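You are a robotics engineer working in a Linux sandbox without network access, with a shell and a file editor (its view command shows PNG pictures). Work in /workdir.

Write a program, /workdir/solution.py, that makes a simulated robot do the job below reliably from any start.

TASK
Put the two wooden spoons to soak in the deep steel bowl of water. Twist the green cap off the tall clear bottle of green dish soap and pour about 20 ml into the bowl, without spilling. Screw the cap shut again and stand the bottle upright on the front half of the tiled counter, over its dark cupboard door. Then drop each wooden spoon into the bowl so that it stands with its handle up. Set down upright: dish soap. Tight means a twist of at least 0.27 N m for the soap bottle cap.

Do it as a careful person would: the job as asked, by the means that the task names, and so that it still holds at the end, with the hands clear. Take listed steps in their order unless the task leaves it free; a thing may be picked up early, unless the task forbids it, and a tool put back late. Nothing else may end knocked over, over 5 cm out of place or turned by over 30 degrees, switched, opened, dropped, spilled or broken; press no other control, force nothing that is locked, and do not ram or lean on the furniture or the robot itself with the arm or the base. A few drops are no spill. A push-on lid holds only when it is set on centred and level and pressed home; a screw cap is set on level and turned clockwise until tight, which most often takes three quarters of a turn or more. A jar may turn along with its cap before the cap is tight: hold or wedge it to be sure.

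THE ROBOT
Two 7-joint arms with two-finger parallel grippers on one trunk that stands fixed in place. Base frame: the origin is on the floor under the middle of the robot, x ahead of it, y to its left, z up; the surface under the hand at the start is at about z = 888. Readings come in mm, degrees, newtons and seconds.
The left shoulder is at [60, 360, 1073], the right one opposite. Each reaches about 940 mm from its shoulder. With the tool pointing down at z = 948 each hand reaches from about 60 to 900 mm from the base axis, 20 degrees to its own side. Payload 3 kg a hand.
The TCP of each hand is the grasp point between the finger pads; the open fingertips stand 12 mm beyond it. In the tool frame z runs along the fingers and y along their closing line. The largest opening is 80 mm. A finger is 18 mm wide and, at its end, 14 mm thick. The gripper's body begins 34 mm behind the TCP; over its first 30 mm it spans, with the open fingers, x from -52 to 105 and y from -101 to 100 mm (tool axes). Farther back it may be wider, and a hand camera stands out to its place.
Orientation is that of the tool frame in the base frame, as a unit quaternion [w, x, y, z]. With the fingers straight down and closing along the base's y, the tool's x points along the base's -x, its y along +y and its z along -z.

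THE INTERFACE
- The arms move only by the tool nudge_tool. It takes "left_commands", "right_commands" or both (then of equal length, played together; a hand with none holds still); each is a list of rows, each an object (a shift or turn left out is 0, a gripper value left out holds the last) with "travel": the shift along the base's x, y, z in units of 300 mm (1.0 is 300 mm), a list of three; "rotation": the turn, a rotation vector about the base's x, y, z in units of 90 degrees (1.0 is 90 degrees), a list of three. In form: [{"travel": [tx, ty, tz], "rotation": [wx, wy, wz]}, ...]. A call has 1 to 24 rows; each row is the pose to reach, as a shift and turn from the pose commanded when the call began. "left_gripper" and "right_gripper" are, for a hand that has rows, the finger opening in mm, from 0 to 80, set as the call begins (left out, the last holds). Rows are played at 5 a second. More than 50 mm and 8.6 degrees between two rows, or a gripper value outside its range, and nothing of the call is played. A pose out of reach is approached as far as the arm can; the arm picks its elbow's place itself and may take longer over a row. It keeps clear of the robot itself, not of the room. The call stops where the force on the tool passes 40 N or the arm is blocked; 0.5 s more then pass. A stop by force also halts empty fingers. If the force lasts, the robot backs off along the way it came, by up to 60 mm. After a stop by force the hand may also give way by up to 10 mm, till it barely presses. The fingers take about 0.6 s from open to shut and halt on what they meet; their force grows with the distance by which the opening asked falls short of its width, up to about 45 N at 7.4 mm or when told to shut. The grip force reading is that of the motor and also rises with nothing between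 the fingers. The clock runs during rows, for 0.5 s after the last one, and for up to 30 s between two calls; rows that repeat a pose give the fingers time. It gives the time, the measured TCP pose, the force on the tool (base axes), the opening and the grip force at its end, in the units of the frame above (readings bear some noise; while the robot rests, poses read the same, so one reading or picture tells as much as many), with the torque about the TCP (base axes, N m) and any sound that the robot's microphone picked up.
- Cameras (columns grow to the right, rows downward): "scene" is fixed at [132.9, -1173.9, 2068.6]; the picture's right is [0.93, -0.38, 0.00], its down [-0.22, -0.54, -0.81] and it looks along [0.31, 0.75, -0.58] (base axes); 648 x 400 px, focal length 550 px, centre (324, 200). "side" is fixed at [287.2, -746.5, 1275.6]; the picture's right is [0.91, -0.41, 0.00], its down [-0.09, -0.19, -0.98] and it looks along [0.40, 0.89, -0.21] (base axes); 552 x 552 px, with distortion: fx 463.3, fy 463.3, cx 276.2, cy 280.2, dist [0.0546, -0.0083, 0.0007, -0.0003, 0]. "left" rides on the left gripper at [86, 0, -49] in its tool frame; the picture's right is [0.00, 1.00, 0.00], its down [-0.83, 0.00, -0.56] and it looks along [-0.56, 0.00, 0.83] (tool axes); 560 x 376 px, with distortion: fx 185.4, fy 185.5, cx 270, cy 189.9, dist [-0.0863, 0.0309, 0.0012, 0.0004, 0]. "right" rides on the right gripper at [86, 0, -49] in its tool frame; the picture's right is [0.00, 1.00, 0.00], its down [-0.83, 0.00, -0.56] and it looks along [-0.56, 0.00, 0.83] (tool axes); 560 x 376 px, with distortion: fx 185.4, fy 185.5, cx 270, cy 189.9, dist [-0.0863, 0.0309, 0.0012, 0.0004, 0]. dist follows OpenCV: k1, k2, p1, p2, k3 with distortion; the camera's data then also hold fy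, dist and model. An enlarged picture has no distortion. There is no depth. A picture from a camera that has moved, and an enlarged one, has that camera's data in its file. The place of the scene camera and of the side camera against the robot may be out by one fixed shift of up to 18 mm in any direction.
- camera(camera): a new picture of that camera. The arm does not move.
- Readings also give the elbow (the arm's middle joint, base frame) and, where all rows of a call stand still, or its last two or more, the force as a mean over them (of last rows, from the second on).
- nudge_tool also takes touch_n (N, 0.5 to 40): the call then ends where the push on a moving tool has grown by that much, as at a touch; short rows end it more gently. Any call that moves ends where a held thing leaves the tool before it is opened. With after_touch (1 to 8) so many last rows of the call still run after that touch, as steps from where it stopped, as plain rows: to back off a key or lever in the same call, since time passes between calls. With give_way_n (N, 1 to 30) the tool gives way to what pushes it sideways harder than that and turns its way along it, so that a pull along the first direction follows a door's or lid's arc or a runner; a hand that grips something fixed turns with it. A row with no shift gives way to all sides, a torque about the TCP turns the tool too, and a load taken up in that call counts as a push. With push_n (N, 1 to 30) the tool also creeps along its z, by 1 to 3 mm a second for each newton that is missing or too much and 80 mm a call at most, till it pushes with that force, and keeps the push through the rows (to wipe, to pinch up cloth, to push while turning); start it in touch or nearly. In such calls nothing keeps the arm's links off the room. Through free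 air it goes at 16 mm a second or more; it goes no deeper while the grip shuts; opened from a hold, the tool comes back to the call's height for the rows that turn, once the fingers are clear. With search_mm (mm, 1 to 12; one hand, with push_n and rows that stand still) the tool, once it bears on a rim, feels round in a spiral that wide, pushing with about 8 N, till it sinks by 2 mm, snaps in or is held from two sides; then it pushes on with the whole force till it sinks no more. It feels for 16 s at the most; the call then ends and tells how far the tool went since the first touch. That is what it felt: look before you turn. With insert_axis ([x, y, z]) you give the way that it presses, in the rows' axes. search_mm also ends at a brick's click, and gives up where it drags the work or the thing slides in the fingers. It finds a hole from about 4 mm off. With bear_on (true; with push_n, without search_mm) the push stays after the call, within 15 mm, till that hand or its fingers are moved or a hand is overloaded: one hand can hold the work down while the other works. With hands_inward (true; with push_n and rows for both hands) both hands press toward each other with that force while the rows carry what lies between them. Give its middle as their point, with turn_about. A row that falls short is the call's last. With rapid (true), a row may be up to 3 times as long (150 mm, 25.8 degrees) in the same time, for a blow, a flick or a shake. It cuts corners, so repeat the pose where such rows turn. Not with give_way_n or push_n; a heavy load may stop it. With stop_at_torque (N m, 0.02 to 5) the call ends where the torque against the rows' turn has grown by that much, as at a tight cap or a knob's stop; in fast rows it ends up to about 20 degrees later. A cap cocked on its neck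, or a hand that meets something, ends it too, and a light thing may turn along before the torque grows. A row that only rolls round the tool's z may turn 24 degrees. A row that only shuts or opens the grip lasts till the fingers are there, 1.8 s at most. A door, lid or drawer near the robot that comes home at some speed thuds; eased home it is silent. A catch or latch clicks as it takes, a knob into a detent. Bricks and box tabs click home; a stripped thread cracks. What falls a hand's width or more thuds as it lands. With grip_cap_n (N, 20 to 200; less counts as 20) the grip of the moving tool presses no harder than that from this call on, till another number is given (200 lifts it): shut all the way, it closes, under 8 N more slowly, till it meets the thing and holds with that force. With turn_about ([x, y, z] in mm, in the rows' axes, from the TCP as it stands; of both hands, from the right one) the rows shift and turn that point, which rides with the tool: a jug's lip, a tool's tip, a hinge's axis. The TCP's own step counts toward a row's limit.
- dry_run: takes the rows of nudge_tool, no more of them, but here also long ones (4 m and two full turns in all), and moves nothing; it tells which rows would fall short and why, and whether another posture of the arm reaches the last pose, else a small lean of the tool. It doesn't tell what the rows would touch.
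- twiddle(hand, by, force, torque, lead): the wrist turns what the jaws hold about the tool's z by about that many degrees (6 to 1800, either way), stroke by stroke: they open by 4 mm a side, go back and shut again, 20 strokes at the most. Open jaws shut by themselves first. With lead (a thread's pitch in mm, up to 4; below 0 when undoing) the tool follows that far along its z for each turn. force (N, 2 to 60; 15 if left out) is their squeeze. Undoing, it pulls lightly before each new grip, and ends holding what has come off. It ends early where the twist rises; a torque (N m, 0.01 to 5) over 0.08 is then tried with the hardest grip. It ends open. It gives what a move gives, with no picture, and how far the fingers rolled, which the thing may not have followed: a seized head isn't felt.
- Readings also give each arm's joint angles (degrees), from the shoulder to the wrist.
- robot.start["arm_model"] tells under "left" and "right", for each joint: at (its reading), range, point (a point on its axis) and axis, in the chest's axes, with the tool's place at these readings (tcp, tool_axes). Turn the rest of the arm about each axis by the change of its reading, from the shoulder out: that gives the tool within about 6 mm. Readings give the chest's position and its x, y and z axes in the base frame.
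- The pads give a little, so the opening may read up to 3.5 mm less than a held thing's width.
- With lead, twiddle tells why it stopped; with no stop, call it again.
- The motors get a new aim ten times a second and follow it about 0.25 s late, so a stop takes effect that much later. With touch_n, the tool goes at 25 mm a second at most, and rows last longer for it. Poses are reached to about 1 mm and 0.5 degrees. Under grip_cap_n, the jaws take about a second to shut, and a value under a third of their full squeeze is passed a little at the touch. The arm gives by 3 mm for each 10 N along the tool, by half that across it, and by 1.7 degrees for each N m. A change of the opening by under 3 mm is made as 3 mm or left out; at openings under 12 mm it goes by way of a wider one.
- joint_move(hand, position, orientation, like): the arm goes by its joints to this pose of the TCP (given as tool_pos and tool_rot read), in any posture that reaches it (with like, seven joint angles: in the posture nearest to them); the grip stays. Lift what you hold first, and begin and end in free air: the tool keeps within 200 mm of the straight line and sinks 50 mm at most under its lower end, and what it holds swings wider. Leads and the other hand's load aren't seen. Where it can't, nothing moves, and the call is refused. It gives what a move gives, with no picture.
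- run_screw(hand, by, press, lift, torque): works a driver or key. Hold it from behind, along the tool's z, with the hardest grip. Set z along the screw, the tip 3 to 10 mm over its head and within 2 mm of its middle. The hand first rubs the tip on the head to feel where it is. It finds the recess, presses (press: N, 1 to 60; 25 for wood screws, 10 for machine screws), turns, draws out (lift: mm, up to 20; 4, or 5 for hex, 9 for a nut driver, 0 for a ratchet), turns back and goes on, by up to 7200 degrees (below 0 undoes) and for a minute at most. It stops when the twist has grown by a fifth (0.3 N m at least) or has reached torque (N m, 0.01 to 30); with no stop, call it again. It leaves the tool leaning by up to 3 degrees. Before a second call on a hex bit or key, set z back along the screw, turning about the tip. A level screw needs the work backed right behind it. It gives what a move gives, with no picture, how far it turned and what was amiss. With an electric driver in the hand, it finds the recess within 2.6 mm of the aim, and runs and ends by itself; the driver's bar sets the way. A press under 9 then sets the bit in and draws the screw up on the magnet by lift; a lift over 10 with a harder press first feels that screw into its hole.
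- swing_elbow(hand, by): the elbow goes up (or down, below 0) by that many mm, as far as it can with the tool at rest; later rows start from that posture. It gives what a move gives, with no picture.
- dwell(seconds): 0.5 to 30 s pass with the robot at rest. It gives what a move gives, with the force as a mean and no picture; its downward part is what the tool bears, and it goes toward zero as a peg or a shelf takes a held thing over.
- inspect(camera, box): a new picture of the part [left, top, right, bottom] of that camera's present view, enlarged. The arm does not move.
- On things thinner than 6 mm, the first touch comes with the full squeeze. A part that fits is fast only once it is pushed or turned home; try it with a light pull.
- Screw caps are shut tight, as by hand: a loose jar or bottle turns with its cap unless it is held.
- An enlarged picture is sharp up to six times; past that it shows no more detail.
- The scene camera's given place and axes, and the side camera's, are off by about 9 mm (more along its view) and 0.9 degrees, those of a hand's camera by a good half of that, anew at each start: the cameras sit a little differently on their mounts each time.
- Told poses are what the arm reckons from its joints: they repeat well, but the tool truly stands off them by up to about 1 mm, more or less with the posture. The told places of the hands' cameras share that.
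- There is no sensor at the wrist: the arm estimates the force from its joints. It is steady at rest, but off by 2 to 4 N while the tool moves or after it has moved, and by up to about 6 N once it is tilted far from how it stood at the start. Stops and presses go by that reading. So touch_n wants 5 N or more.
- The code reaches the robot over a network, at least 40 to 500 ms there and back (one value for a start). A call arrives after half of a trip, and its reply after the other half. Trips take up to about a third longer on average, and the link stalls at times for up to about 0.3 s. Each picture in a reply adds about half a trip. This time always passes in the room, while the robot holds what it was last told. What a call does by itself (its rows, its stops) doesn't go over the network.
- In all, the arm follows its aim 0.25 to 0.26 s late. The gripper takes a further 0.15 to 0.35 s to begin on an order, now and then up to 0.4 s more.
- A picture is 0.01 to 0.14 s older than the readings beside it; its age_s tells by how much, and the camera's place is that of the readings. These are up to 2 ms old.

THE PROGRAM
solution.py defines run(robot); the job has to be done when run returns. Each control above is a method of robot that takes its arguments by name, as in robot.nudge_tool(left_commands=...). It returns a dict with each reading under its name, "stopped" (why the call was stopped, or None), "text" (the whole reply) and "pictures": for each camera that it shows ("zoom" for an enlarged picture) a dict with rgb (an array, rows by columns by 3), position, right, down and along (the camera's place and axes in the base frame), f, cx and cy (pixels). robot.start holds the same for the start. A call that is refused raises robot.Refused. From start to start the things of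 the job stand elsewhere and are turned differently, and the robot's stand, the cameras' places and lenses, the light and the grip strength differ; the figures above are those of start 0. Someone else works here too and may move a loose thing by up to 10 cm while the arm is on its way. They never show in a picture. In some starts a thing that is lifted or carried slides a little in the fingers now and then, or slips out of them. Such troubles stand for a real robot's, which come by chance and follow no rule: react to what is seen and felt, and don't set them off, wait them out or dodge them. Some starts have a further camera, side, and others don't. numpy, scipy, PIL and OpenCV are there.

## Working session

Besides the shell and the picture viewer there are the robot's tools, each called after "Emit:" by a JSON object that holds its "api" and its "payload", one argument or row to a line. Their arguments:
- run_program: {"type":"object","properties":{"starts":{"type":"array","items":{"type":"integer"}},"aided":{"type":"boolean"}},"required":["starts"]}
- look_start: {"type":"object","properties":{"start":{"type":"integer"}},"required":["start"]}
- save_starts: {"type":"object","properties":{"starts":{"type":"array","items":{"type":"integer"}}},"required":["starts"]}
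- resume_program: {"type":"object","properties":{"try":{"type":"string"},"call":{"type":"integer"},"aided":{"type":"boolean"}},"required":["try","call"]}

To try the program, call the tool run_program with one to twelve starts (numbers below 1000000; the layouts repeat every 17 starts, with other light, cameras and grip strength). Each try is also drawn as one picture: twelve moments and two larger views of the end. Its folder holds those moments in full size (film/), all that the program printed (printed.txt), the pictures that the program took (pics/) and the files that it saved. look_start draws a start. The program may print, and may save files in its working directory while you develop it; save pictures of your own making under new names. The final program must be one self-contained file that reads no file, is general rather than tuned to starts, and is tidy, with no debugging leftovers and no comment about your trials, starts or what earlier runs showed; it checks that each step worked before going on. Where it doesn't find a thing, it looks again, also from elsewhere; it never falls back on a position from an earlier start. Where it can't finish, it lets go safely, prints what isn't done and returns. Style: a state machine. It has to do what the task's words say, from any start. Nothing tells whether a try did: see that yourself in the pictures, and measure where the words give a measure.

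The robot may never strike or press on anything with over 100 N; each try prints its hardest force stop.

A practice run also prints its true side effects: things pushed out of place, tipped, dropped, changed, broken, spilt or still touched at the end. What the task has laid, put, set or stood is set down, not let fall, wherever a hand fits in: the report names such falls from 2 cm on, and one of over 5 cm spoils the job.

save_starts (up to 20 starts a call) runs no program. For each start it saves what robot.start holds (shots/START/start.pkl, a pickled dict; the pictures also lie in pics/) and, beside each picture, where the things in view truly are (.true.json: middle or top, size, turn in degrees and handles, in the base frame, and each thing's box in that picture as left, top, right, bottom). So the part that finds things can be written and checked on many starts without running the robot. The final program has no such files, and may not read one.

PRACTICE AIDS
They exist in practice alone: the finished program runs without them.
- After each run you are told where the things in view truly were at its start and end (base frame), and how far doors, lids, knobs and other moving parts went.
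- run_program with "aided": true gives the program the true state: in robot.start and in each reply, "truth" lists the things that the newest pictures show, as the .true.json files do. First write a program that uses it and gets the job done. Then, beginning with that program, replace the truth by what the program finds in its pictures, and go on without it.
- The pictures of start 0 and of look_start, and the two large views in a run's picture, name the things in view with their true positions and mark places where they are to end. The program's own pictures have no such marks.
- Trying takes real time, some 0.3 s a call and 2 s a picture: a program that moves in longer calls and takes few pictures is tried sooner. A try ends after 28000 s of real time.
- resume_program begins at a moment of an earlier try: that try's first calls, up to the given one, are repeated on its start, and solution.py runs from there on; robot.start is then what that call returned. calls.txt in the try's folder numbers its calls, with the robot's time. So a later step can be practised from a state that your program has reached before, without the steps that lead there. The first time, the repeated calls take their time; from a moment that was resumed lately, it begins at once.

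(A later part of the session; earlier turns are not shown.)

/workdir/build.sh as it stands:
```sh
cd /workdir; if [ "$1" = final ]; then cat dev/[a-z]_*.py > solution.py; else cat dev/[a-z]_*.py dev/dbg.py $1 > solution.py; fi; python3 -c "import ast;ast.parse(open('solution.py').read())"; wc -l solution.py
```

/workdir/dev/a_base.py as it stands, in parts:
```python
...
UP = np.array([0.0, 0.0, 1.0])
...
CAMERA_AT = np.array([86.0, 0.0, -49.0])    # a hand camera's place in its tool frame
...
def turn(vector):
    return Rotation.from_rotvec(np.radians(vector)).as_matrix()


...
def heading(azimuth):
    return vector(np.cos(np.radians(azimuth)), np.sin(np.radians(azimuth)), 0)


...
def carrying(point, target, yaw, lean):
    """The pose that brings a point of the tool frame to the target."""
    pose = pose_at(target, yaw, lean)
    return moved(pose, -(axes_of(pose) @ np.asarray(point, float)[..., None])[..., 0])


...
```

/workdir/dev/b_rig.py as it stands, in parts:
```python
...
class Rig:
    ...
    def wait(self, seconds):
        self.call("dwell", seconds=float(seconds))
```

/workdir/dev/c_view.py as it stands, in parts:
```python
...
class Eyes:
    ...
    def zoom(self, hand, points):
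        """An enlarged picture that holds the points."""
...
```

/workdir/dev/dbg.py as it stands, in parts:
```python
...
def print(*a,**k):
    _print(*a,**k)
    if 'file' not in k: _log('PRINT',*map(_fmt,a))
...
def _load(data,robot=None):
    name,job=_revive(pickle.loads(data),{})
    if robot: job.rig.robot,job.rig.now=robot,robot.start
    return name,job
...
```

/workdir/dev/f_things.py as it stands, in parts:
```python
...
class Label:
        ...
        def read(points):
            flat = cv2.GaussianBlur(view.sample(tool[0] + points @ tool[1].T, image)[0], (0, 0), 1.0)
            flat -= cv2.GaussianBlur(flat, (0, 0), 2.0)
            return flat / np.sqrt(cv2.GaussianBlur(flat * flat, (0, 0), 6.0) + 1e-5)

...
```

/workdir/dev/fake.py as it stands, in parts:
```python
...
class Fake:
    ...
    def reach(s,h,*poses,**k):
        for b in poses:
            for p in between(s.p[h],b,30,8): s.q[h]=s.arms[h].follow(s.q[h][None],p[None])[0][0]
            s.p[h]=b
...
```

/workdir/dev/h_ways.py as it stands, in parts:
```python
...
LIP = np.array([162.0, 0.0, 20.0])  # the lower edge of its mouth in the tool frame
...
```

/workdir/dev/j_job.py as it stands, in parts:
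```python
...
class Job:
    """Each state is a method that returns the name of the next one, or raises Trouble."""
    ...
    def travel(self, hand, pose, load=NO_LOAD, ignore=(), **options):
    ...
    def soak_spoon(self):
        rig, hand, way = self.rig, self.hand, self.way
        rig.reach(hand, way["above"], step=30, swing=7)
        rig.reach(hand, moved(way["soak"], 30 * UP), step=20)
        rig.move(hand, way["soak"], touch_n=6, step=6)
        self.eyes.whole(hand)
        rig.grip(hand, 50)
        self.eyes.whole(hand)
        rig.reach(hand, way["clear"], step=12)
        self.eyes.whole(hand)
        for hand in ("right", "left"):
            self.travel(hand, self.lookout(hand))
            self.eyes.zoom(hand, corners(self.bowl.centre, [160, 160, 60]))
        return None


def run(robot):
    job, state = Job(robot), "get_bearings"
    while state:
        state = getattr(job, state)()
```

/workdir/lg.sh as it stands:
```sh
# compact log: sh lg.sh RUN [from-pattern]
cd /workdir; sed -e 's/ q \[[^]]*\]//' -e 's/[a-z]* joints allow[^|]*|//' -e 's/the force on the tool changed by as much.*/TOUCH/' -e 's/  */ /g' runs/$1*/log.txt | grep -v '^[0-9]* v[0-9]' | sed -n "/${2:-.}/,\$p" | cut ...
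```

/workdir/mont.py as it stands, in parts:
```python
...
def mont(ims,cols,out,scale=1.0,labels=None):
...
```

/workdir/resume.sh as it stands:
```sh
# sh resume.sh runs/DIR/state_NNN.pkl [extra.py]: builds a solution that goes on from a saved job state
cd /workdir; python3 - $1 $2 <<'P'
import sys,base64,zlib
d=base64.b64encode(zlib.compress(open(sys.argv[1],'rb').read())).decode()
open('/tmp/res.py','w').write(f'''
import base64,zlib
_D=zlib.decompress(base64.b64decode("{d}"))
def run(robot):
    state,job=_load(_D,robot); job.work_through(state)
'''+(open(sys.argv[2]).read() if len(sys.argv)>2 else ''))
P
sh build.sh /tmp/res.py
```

Emit:
{"api": "resume_program", "payload": {
  "try": "017_start1",
  "call": 66,
  "aided": true
}}

```text
start 1: the program ran to its end; ended at 178 s after 32 calls; force stops 0; side effects: dish soap tipped; dish soap is still touched; dish soap/cap is still touched; picture: runs/019_start1/film.png
truly, at the start (base frame, mm): dish soap bottle middle [571.0, 267.0, 1019.0], turned 27.0 degrees; mixer bowl middle [738.0, -137.0, 835.0], turned -90.0 degrees; tiled counter top [630.0, 250.0, 888.0], turned -90.0 degrees; wooden spoon middle [544.0, -145.0, 896.0], turned 74.0 degrees; wooden spoon middle [789.0, 136.0, 896.0], turned -171.0 degrees; soap bottle cap middle [571.0, 267.0, 1148.0], turned 27.0 degrees; bottle cap middle [847.0, 368.0, 1118.0], turned -90.0 degrees; microwave timer dial middle [670.0, 707.0, 1397.0], turned to 0.0 degrees (shut 0.0, open 300.0); microwave power dial middle [670.0, 707.0, 1494.0], turned to 180.0 degrees (shut 0.0, open 180.0)
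truly, at the end (base frame, mm): dish soap bottle middle [766.0, -256.0, 1023.0], turned -69.0 degrees; mixer bowl middle [737.0, -137.0, 835.0], turned -89.0 degrees; tiled counter top [630.0, 250.0, 888.0], turned -90.0 degrees; wooden spoon middle [544.0, -145.0, 896.0], turned 74.0 degrees; wooden spoon middle [789.0, 136.0, 896.0], turned -171.0 degrees; soap bottle cap middle [486.0, 437.0, 1030.0], turned -88.0 degrees; hand sink cold tap middle [879.0, -163.0, 947.0], turned to 0.0 degrees (shut 0.0, open 90.0); hand sink hot tap middle [879.0, -59.0, 947.0], turned to 0.0 degrees (shut 0.0, open 90.0); plug-in night light middle [1028.0, -447.0, 1105.0], turned -90.0 degrees; small water jug middle [711.0, 668.0, 915.0], turned 60.0 degrees; almond milk bottle middle [847.0, 368.0, 1000.0], turned -90.0 degrees; bottle cap middle [847.0, 368.0, 1118.0], turned -90.0 degrees; third cream cleanser flip lid middle [610.0, 356.0, 666.0], turned to -0.0 degrees (shut 0.0, open 150.0); fourth cream cleanser flip lid middle [676.0, 356.0, 666.0], turned to -0.0 degrees (shut 0.0, open 150.0)
truly, parts that move: microwave timer dial turns from 0 (shut) to 300 (open) degrees: 0 at the start, 0 to 0 on the way, 0 at the end; microwave power dial turns from 0 (shut) to 180 (open) degrees: 180 at the start, 180 to 180 on the way, 180 at the end; hand sink cold tap turns from 0 (shut) to 90 (open) degrees: 0 at the start, 0 to 0 on the way, 0 at the end; hand sink hot tap turns from 0 (shut) to 90 (open) degrees: 0 at the start, 0 to 0 on the way, 0 at the end; third cream cleanser flip lid turns from 0 (shut) to 150 (open) degrees: -0 at the start, -0 to -0 on the way, -0 at the end; fourth cream cleanser flip lid turns from 0 (shut) to 150 (open) degrees: -0 at the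 start, -0 to -0 on the way, -0 at the end
```

```bash
cd /workdir; sh lg.sh 019 . 150 | grep -v truth | head -60; ls runs/019_start1 runs/019_start1/pics | head -60; cat mont.py
```

```text
2 t124 nudge r [ 776.1 -283.2 1029.7 -70.3 16.7] F [-0.3 0.3 -1.6] w 38.5 
3 t128 dwell r {'seconds': 3.0} [ 776.1 -283.2 1029.7 -70.3 16.7] F [-0.4 0. -1.7] w 38.5 
 F 0 0 [-0.4, 0.0, -1.7] [0.17, -0.02, -0.2]
5 t131 dwell r {'seconds': 3.0} [ 776.1 -283.2 1029.7 -70.3 16.7] F [-0.5 0.1 -1.7] w 38.5 
 F 0 1 [-0.5, 0.1, -1.7] [0.16, -0.02, -0.2]
7 t132 nudge r [ 774.7 -282.5 1032.4 -70.3 17.8] F [-0.5 1.1 -0.7] w 38.5 
8 t136 dwell r {'seconds': 3.0} [ 774.7 -282.4 1032.3 -70.2 17.8] F [-0.3 1.1 -0.7] w 38.5 
 F 1 0 [-0.3, 1.1, -0.7] [0.02, -0.06, -0.11]
10 t140 dwell r {'seconds': 3.0} [ 774.7 -282.4 1032.4 -70.2 17.8] F [-0.4 1.4 -0.6] w 38.5 
 F 1 1 [-0.4, 1.4, -0.6] [0.0, -0.08, -0.1]
12 t141 nudge r [ 775.2 -281. 1035.1 -70.2 19.1] F [-0.3 1.2 -0.2] w 38.5 
13 t145 dwell r {'seconds': 3.0} [ 775.2 -281. 1035.4 -70.4 19.1] F [-0.4 1.2 0. ] w 38.5 
 F 2 0 [-0.4, 1.2, 0.0] [-0.03, -0.13, -0.24]
15 t148 dwell r {'seconds': 3.0} [ 775.2 -281.1 1035.4 -70.4 19.1] F [-0.6 1.2 -0.1] w 38.5 
 F 2 1 [-0.6, 1.2, -0.1] [-0.03, -0.16, -0.23]
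17 t150 nudge r [ 775. -279.1 1037. -70.3 20.1] F [-0.7 1.6 -0.3] w 38.5 
18 t153 dwell r {'seconds': 3.0} [ 775.1 -279.3 1036.9 -70.3 20.1] F [-0.5 1.5 -0.4] w 38.5 
 F 3 0 [-0.5, 1.5, -0.4] [-0.01, -0.12, -0.14]
20 t157 dwell r {'seconds': 3.0} [ 775.1 -279.3 1036.9 -70.3 20.1] F [-0.6 1.6 -0.4] w 38.5 
 F 3 1 [-0.6, 1.6, -0.4] [-0.02, -0.13, -0.14]
22 t158 nudge r [ 774. -279.5 1040.5 -70.3 20.9] F [-0.6 1.6 -1.5] w 38.5 
23 t162 dwell r {'seconds': 3.0} [ 774. -279.5 1040.5 -70.3 20.9] F [-0.7 1.4 -1.3] w 38.5 
 F 4 0 [-0.7, 1.4, -1.3] [0.04, -0.04, -0.17]
25 t166 dwell r {'seconds': 3.0} [ 774. -279.5 1040.5 -70.3 20.9] F [-0.8 1.6 -1.4] w 38.5 
 F 4 1 [-0.8, 1.6, -1.4] [0.02, -0.05, -0.17]
27 t167 nudge r [ 774.3 -277.8 1042.8 -69.8 21.6] F [-0.7 0.6 -1.1] w 38.5 
28 t170 dwell r {'seconds': 3.0} [ 774.3 -277.8 1042.6 -69.8 21.6] F [-0.7 0.8 -1.1] w 38.5 
 F 5 0 [-0.7, 0.8, -1.1] [0.02, -0.15, -0.09]
30 t174 dwell r {'seconds': 3.0} [ 774.3 -277.8 1042.6 -69.8 21.6] F [-0.8 0.8 -1.2] w 38.5 
 F 5 1 [-0.8, 0.8, -1.2] [0.01, -0.16, -0.09]
32 t178 dwell r {'seconds': 3.0} [ 774.3 -277.8 1042.6 -69.8 21.6] F [-0.8 0.7 -0.9] w 38.5 
clock: 177.9
left_tool_pos: [486.2, 436.1, 1031.4]
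left_tool_rot: [0.166, 0.284, 0.943, -0.051]
left_ft_force: [0.7, 1.0, -1.2]
left_mean force: [0.63, 0.96, -1.21]
left_wrist_torque: [-0.04, -0.02, -0.06]
left_grip_width: 30.3
left_finger_force: 50.1
left_joint angles: [11.9, -25.3, -26.0, 153.5, 6.3, 35.8, -51.5]
left_elbow: [0.9, 409.9, 1390.1]
right_tool_pos: [774.3, -277.8, 1042.6]
right_tool_rot: [0.154, 0.562, 0.805, -0.106]
right_ft_force: [-0.8, 0.7, -0.9]
right_mean force: [-0.74, 0.71, -1.08]
right_wrist_torque: [0.02, -0.16, -0.08]
right_grip_width: 38.5
right_finger_force: 50.6
right_joint angles: [33.7, 33.3, -29.3, 82.7, -6.3, 63.2, 81.6]
right_elbow: [277.0, -264.1, 1298.2]
chest position: [-0.1, -0.2, 1073.0]
chest axes: [[1.0, 0.0, 0.0], [0.0, 1.0, 0.0], [0.0, 0.0, 1.0]]
runs/019_start1:
calls.txt
film
film.png
log.txt
pics
printed.txt
solution.py

runs/019_start1/pics:
085_scene.json
085_scene.png
088_zoom.json
088_zoom.png
091_zoom.json
091_zoom.png
094_zoom.json
094_zoom.png
097_zoom.json
097_zoom.png
100_zoom.json
100_zoom.png
103_zoom.json
103_zoom.png
106_zoom.json
106_zoom.png
109_zoom.json
109_zoom.png
112_zoom.json
112_zoom.png
115_zoom.json
115_zoom.png
118_zoom.json
118_zoom.png
120_zoom.json
120_zoom.png
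import sys,cv2,numpy as np
def mont(ims,cols,out,scale=1.0,labels=None):
    ims=[cv2.resize(i,None,fx=scale,fy=scale,interpolation=cv2.INTER_AREA if scale<1 else cv2.INTER_CUBIC) for i in ims]
    h=max(i.shape[0] for i in ims);w=max(i.shape[1] for i in ims)
    rows=(len(ims)+cols-1)//cols
    M=np.zeros((rows*h,cols*w,3),np.uint8)
    for k,i in enumerate(ims):
        i=i.copy()
        if i.ndim==2:i=cv2.cvtColor(i,cv2.COLOR_GRAY2BGR)
        if labels: cv2.putText(i,str(labels[k]),(4,16),0,0.5,(0,255,255),1)
        M[k//cols*h:k//cols*h+i.shape[0],k%cols*w:k%cols*w+i.shape[1]]=i
    cv2.imwrite(out,M)
if __name__=='__main__':
    out,cols,scale=sys.argv[1],int(sys.argv[2]),float(sys.argv[3])
    fs=sys.argv[4:]
    mont([cv2.imread(f) for f in fs],cols,out,scale,[f[-28:] for f in fs])
```

```bash
cd /workdir; python3 mont.py v/m.png 4 0.6 runs/019_start1/pics/*zoom.png; python3 -c "
import cv2;print(cv2.imread('v/m.png').shape)"
```

```text
(720, 1556, 3)
```

View /workdir/v/m.png

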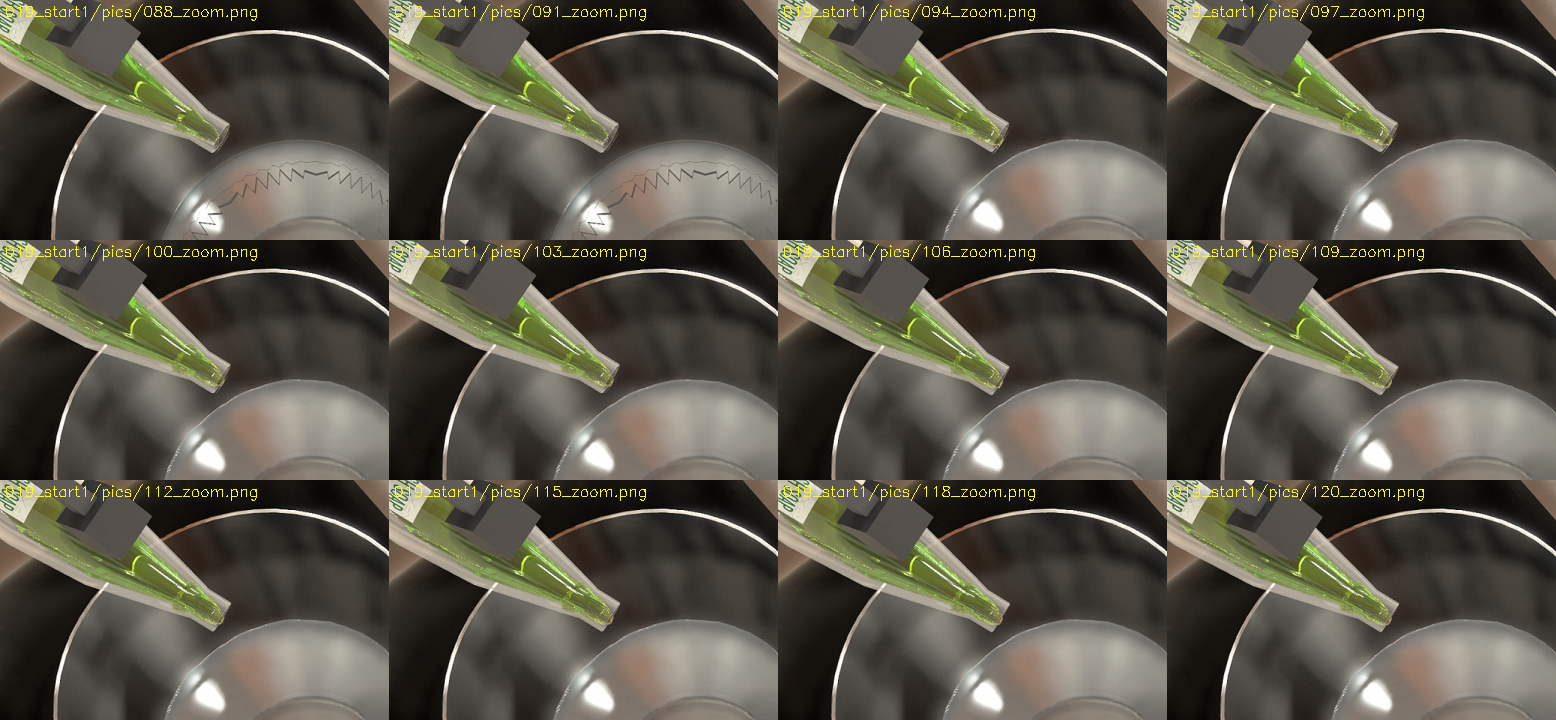

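```bash
cd /workdir; python3 - <<'E'
import json
d=json.load(open('shots/1/pics/000_scene.true.json')) if __import__('os').path.exists('shots/1/pics/000_scene.true.json') else None
import glob
print(glob.glob('shots/1/*'),glob.glob('shots/1/pics/*'))
for f in glob.glob('shots/1/**/*scene*.true.json',recursive=True):
    d=json.load(open(f))
    for t in (d if isinstance(d,list) else d.get('things',[])):
        if any(k in t['name'] for k in ('soap','bowl')): print(t)
E
grep -l " ml" runs/*/printed.txt runs/*/*.txt 2>/dev/null | head; cat runs/019_start1/calls.txt | tail -50 | cut -c1-150 | head -12
```

```text
['shots/1/start.pkl', 'shots/1/pics'] ['shots/1/pics/000_scene.png', 'shots/1/pics/000_left.json', 'shots/1/pics/000_left.png', 'shots/1/pics/000_side.true.json', 'shots/1/pics/000_scene.json', 'shots/1/pics/000_scene.true.json', 'shots/1/pics/000_right.true.json', 'shots/1/pics/000_right.png', 'shots/1/pics/000_left.true.json', 'shots/1/pics/000_side.json', 'shots/1/pics/000_right.json', 'shots/1/pics/000_side.png']
{'name': 'dish soap bottle', 'centre': [571.0, 267.0, 1019.0], 'size': [82.0, 50.0, 262.0], 'yaw': 27.0, 'tilt': 0, 'foot_top_z': [888.0, 1150.0], 'box': [383, 285, 423, 332]}
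{'name': 'mixer bowl', 'centre': [738.0, -137.0, 835.0], 'size': [237.0, 200.0, 150.0], 'yaw': -90.0, 'tilt': 8, 'foot_top_z': [742.0, 929.0], 'handles': [[737.0, -252.0, 845.0]], 'box': [172, 182, 266, 274]}
{'name': 'soap bottle cap', 'centre': [571.0, 267.0, 1148.0], 'size': [32.0, 31.0, 17.0], 'yaw': 27.0, 'tilt': 0, 'foot_top_z': [1140.0, 1157.0], 'box': [408, 289, 429, 315]}
49 67.8 s nudge_tool
50 69.6 s nudge_tool
51 92.7 s twiddle
52 92.8 s inspect
53 94.4 s nudge_tool
54 99.1 s nudge_tool
55 101.0 s nudge_tool
56 101.1 s inspect
57 106.0 s nudge_tool
58 107.5 s nudge_tool
59 107.6 s inspect
60 112.0 s nudge_tool
```

```bash
cd /workdir; python3 - <<'E'
import re
s=open('dev/j_job.py').read()
s=s.replace('''def run(robot):
    job, state = Job(robot), "get_bearings"
    while state:
        state = getattr(job, state)()
''','''    def work_through(self, state):
        while state:
            state = getattr(self, state)()


def run(robot):
    Job(robot).work_through("get_bearings")
''').replace("        return None\n\n\n    def work_through","        return None\n\n    def work_through")
open('dev/j_job.py','w').write(s)
E
cat > /tmp/x.py <<'E'
def run(robot):
    state,job=_load(_D,robot); rig=job.rig; rig.yaw={'left':-33,'right':-70}
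    L=turn([0,3.5,0])@LIP+[-3,0,2.3]; lip=job.bowl.centre - 15 * heading(110) + [-15, 0, 60]
    def at(t,up=0): return carrying(L,lip+up*UP,-70,t-90+3.5)
    rig.reach('right',at(80,40),at(88))
    mid=lip+110*heading(110)+10*UP
    eye=mid-270*heading(20)+30*UP
    job.travel('left',carrying(CAMERA_AT,eye,20,45),ignore=('bottle',))
    for t in (88,92,96,100,102,104,106,108,110,112):
        rig.reach('right',at(t),swing=3); rig.wait(4)
        job.eyes.zoom('left',mid+np.array([a*heading(110)+b*UP for a in (-135,165) for b in (-50,95)]))
E
sh resume.sh runs/017_start1/state_056.pkl /tmp/x.py
```

```text
1396 solution.py
```

Emit:
{"api": "resume_program", "payload": {
  "try": "017_start1",
  "call": 60,
  "aided": true
}}

```text
start 1: the program ran to its end; ended at 176 s after 32 calls; force stops 0; side effects: dish soap tipped; dish soap/cap tipped; dish soap is still touched; dish soap/cap is still touched; picture: runs/020_start1/film.png
truly, at the start (base frame, mm): dish soap bottle middle [571.0, 267.0, 1019.0], turned 27.0 degrees; mixer bowl middle [738.0, -137.0, 835.0], turned -90.0 degrees; tiled counter top [630.0, 250.0, 888.0], turned -90.0 degrees; wooden spoon middle [544.0, -145.0, 896.0], turned 74.0 degrees; wooden spoon middle [789.0, 136.0, 896.0], turned -171.0 degrees; soap bottle cap middle [571.0, 267.0, 1148.0], turned 27.0 degrees; bottle cap middle [847.0, 368.0, 1118.0], turned -90.0 degrees; microwave timer dial middle [670.0, 707.0, 1397.0], turned to 0.0 degrees (shut 0.0, open 300.0); microwave power dial middle [670.0, 707.0, 1494.0], turned to 180.0 degrees (shut 0.0, open 180.0)
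truly, at the end (base frame, mm): dish soap bottle middle [765.0, -252.0, 1029.0], turned -70.0 degrees; mixer bowl middle [735.0, -138.0, 835.0], turned -88.0 degrees; tiled counter top [630.0, 250.0, 888.0], turned -90.0 degrees; wooden spoon middle [544.0, -145.0, 896.0], turned 74.0 degrees; wooden spoon middle [789.0, 136.0, 896.0], turned -171.0 degrees; soap bottle cap middle [525.0, -99.0, 1036.0], turned -42.0 degrees; hand sink cold tap middle [879.0, -163.0, 947.0], turned to 0.0 degrees (shut 0.0, open 90.0); hand sink hot tap middle [879.0, -59.0, 947.0], turned to 0.0 degrees (shut 0.0, open 90.0); plug-in night light middle [1028.0, -447.0, 1105.0], turned -90.0 degrees
truly, parts that move: microwave timer dial turns from 0 (shut) to 300 (open) degrees: 0 at the start, 0 to 0 on the way, 0 at the end; microwave power dial turns from 0 (shut) to 180 (open) degrees: 180 at the start, 180 to 180 on the way, 180 at the end; hand sink cold tap turns from 0 (shut) to 90 (open) degrees: 0 at the start, 0 to 0 on the way, 0 at the end; hand sink hot tap turns from 0 (shut) to 90 (open) degrees: 0 at the start, 0 to 0 on the way, 0 at the end; hand soap pump slides from 0 (shut) to 13 (open) mm: -0 at the start, -0 to -0 on the way, -0 at the end
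```

```bash
cd /workdir; python3 mont.py v/m.png 3 0.8 runs/020_start1/pics/*zoom.png; python3 -c "
import cv2;print(cv2.imread('v/m.png').shape)"; grep -o "'bottle', [^)]*" runs/020_start1/log.txt
```

```text
(1200, 1344, 3)
'bottle', [769.0, -265.0, 977.0], 108.0, 88
'bottle', [769.0, -265.0, 986.0], -75.0, 92
'bottle', [769.0, -264.0, 995.0], -69.0, 96
'bottle', [768.0, -261.0, 1004.0], -71.0, 100
'bottle', [767.0, -260.0, 1008.0], -71.0, 102
'bottle', [767.0, -260.0, 1012.0], -71.0, 104
'bottle', [767.0, -257.0, 1017.0], -69.0, 106
'bottle', [765.0, -256.0, 1022.0], -71.0, 108
'bottle', [765.0, -254.0, 1025.0], -70.0, 110
'bottle', [765.0, -252.0, 1029.0], -70.0, 112
```

View /workdir/v/m.png

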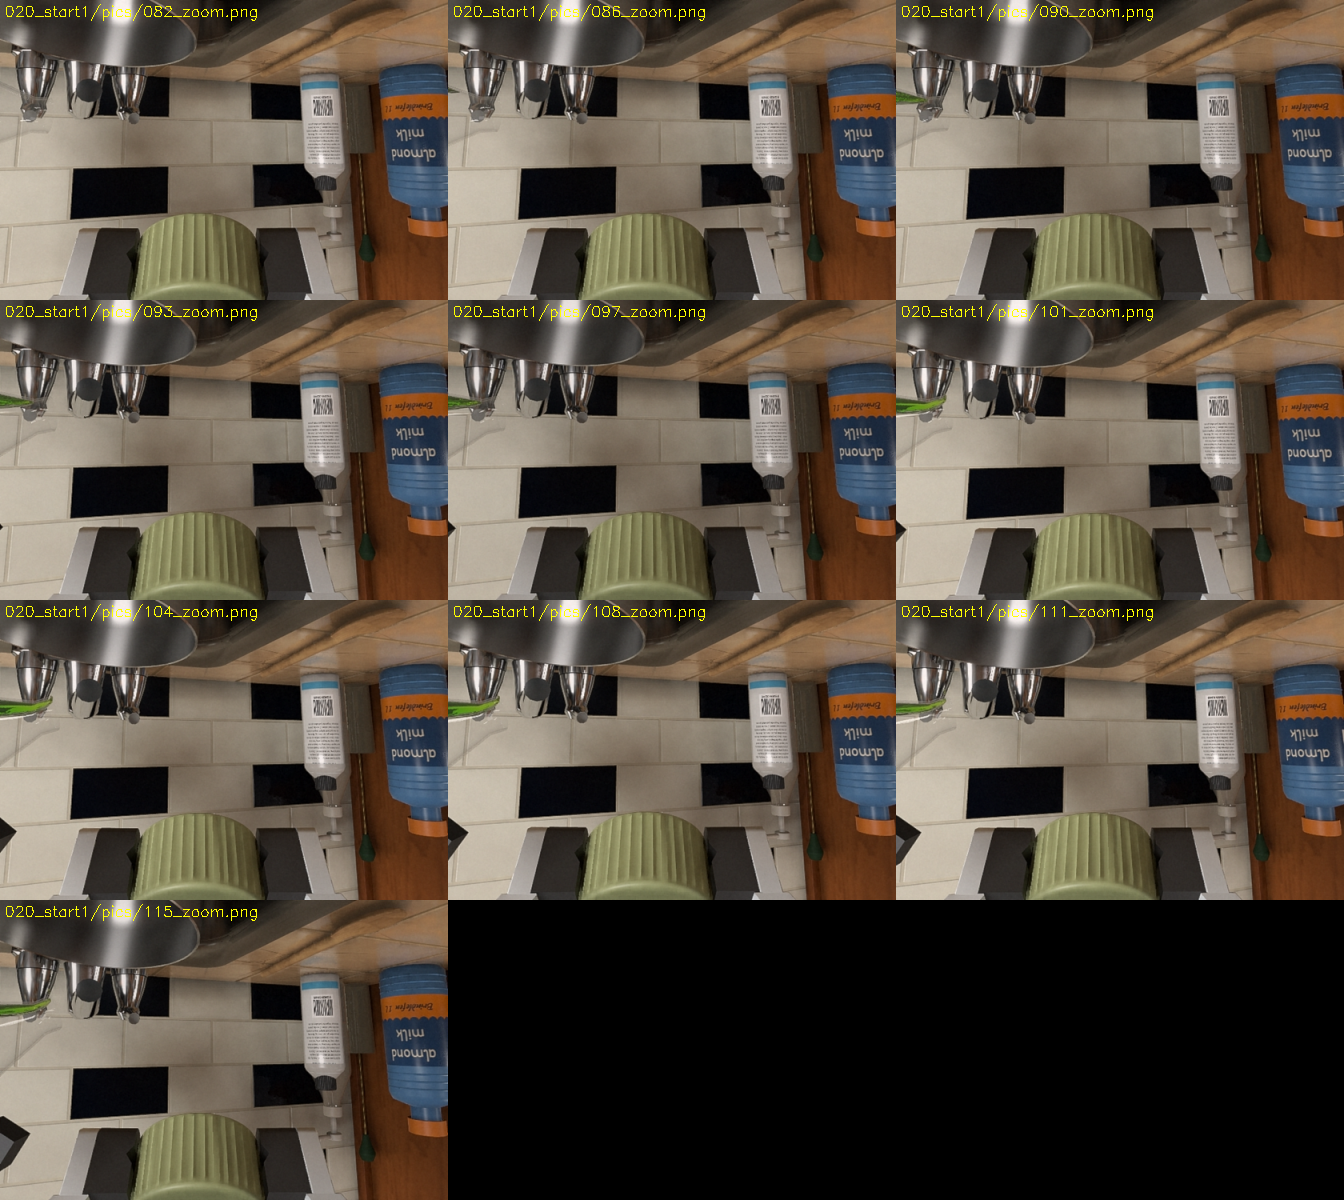

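```bash
cd /workdir; cat > /tmp/x.py <<'E'
def run(robot):
    state,job=_load(_D,robot); rig=job.rig; rig.yaw={'left':-33,'right':-70}
    L=turn([0,3.5,0])@LIP+[-3,0,2.3]; lip=job.bowl.centre - 15 * heading(110) + [-15, 0, 60]
    def at(t,up=0): return carrying(L,lip+up*UP,-70,t-90+3.5)
    rig.reach('right',at(80,40),at(88))
    mid=lip-100*heading(110)+20*UP
    eye=mid-300*heading(5)+10*UP
    job.travel('left',carrying(CAMERA_AT,eye,5,45),ignore=('bottle',))
    for t in (88,92,96,100,102,104,106,108,110,112):
        rig.reach('right',at(t),swing=3); rig.wait(4)
        job.eyes.zoom('left',mid+np.array([a*heading(110)+b*UP for a in (-165,125) for b in (-50,65)]))
E
sh resume.sh runs/017_start1/state_056.pkl /tmp/x.py
```

```text
1396 solution.py
```

Emit:
{"api": "resume_program", "payload": {
  "try": "017_start1",
  "call": 60,
  "aided": true
}}

```text
start 1: the program crashed; ended at 114 s after 1 calls; force stops 0; side effects: dish soap tipped; dish soap is still touched; dish soap/cap is still touched; picture: runs/021_start1/film.png
truly, at the start (base frame, mm): dish soap bottle middle [571.0, 267.0, 1019.0], turned 27.0 degrees; mixer bowl middle [738.0, -137.0, 835.0], turned -90.0 degrees; tiled counter top [630.0, 250.0, 888.0], turned -90.0 degrees; wooden spoon middle [544.0, -145.0, 896.0], turned 74.0 degrees; wooden spoon middle [789.0, 136.0, 896.0], turned -171.0 degrees; soap bottle cap middle [571.0, 267.0, 1148.0], turned 27.0 degrees; bottle cap middle [847.0, 368.0, 1118.0], turned -90.0 degrees; microwave timer dial middle [670.0, 707.0, 1397.0], turned to 0.0 degrees (shut 0.0, open 300.0); microwave power dial middle [670.0, 707.0, 1494.0], turned to 180.0 degrees (shut 0.0, open 180.0)
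truly, at the end (base frame, mm): dish soap bottle middle [769.0, -265.0, 977.0], turned 110.0 degrees; mixer bowl middle [738.0, -137.0, 835.0], turned -90.0 degrees; tiled counter top [630.0, 250.0, 888.0], turned -90.0 degrees; wooden spoon middle [544.0, -145.0, 896.0], turned 74.0 degrees; wooden spoon middle [789.0, 136.0, 896.0], turned -171.0 degrees; soap bottle cap middle [486.0, 437.0, 1030.0], turned -88.0 degrees; hand sink cold tap middle [879.0, -163.0, 947.0], turned to 0.0 degrees (shut 0.0, open 90.0); hand sink hot tap middle [879.0, -59.0, 947.0], turned to 0.0 degrees (shut 0.0, open 90.0); small water jug middle [711.0, 668.0, 915.0], turned 60.0 degrees; almond milk bottle middle [847.0, 368.0, 1000.0], turned -90.0 degrees; third cream cleanser flip lid middle [610.0, 356.0, 666.0], turned to -0.0 degrees (shut 0.0, open 150.0); fourth cream cleanser flip lid middle [676.0, 356.0, 666.0], turned to -0.0 degrees (shut 0.0, open 150.0)
truly, parts that move: microwave timer dial turns from 0 (shut) to 300 (open) degrees: 0 at the start, 0 to 0 on the way, 0 at the end; microwave power dial turns from 0 (shut) to 180 (open) degrees: 180 at the start, 180 to 180 on the way, 180 at the end; hand sink cold tap turns from 0 (shut) to 90 (open) degrees: 0 at the start, 0 to 0 on the way, 0 at the end; hand sink hot tap turns from 0 (shut) to 90 (open) degrees: 0 at the start, 0 to 0 on the way, 0 at the end; third cream cleanser flip lid turns from 0 (shut) to 150 (open) degrees: -0 at the start, -0 to -0 on the way, -0 at the end; fourth cream cleanser flip lid turns from 0 (shut) to 150 (open) degrees: -0 at the start, -0 to -0 on the way, -0 at the end
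Traceback (most recent call last):
  File "solution.py", line 1393, in run
    job.travel('left',carrying(CAMERA_AT,eye,5,45),ignore=('bottle',))
    ~~~~~~~~~~^^^^^^^^^^^^^^^^^^^^^^^^^^^^^^^^^^^^^^^^^^^^^^^^^^^^^^^^
  File "solution.py", line 986, in travel
    raise Trouble(f"no free way for the {hand} hand")
<run_path>.Trouble: no free way for the left hand
```

```bash
cd /workdir; python3 - <<'E'
import cv2,glob
from mont import mont
fs=sorted(glob.glob('runs/021_start1/pics/*zoom.png'))
mont([cv2.imread(f)[::-1,::-1] for f in fs],3,'v/m.png',0.9,(88,92,96,100,102,104,106,108,110,112))
E
```

```text
Traceback (most recent call last):
  File "<stdin>", line 4, in <module>
  File "/workdir/mont.py", line 4, in mont
    h=max(i.shape[0] for i in ims);w=max(i.shape[1] for i in ims)
ValueError: max() iterable argument is empty
```

View /workdir/v/m.png

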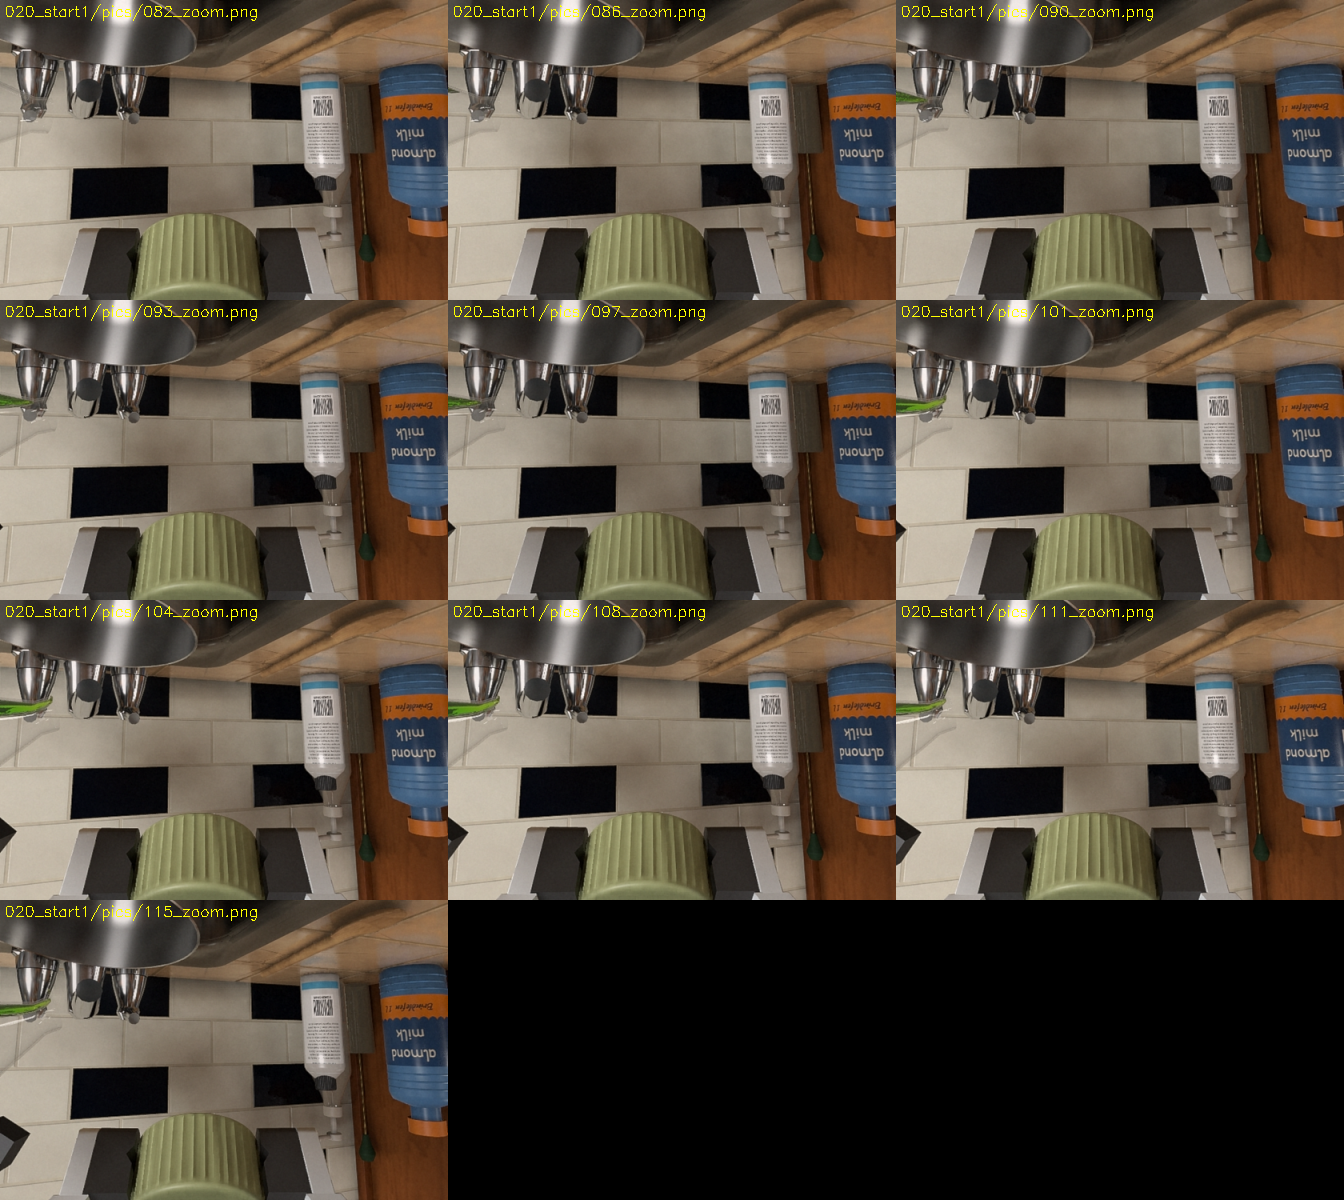

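```bash
cd /workdir; sed -i 's/    eye=mid-300\*heading(5)+10\*UP/    eye=np.array([430,-120,1010.])/; s/eye,5,45/eye,-20,45/' /tmp/x.py; sh resume.sh runs/017_start1/state_056.pkl /tmp/x.py
```

```text
1396 solution.py
```

Emit:
{"api": "resume_program", "payload": {
  "try": "017_start1",
  "call": 60
}}

```text
start 1: the program ran to its end; ended at 177 s after 32 calls; force stops 0; side effects: dish soap tipped; dish soap/cap tipped; dish soap is still touched; dish soap/cap is still touched; picture: runs/022_start1/film.png
truly, at the start (base frame, mm): dish soap bottle middle [571.0, 267.0, 1019.0], turned 27.0 degrees; mixer bowl middle [738.0, -137.0, 835.0], turned -90.0 degrees; tiled counter top [630.0, 250.0, 888.0], turned -90.0 degrees; wooden spoon middle [544.0, -145.0, 896.0], turned 74.0 degrees; wooden spoon middle [789.0, 136.0, 896.0], turned -171.0 degrees; soap bottle cap middle [571.0, 267.0, 1148.0], turned 27.0 degrees; bottle cap middle [847.0, 368.0, 1118.0], turned -90.0 degrees; microwave timer dial middle [670.0, 707.0, 1397.0], turned to 0.0 degrees (shut 0.0, open 300.0); microwave power dial middle [670.0, 707.0, 1494.0], turned to 180.0 degrees (shut 0.0, open 180.0)
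truly, at the end (base frame, mm): dish soap bottle middle [765.0, -252.0, 1029.0], turned -71.0 degrees; mixer bowl middle [736.0, -137.0, 835.0], turned -89.0 degrees; tiled counter top [630.0, 250.0, 888.0], turned -90.0 degrees; wooden spoon middle [544.0, -145.0, 896.0], turned 74.0 degrees; wooden spoon middle [789.0, 136.0, 896.0], turned -171.0 degrees; soap bottle cap middle [521.0, -153.0, 1034.0], turned -82.0 degrees; hand sink cold tap middle [879.0, -163.0, 947.0], turned to 0.0 degrees (shut 0.0, open 90.0); hand sink hot tap middle [879.0, -59.0, 947.0], turned to 0.0 degrees (shut 0.0, open 90.0); plug-in night light middle [1028.0, -447.0, 1105.0], turned -90.0 degrees
truly, parts that move: microwave timer dial turns from 0 (shut) to 300 (open) degrees: 0 at the start, 0 to 0 on the way, 0 at the end; microwave power dial turns from 0 (shut) to 180 (open) degrees: 180 at the start, 180 to 180 on the way, 180 at the end; hand sink cold tap turns from 0 (shut) to 90 (open) degrees: 0 at the start, 0 to 0 on the way, 0 at the end; hand sink hot tap turns from 0 (shut) to 90 (open) degrees: 0 at the start, 0 to 0 on the way, 0 at the end; third cream cleanser flip lid turns from 0 (shut) to 150 (open) degrees: -0 at the start, -0 to -0 on the way, -0 at the end; fourth cream cleanser flip lid turns from 0 (shut) to 150 (open) degrees: -0 at the start, -0 to -0 on the way, -0 at the end
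```

```bash
cd /workdir; rm v/m.png; python3 - <<'E'
import cv2,glob
from mont import mont
fs=sorted(glob.glob('runs/022_start1/pics/*zoom.png'))
mont([cv2.imread(f)[::-1,::-1] for f in fs],3,'v/m.png',0.9,(88,92,96,100,102,104,106,108,110,112))
E
```

```text
(no output)
```

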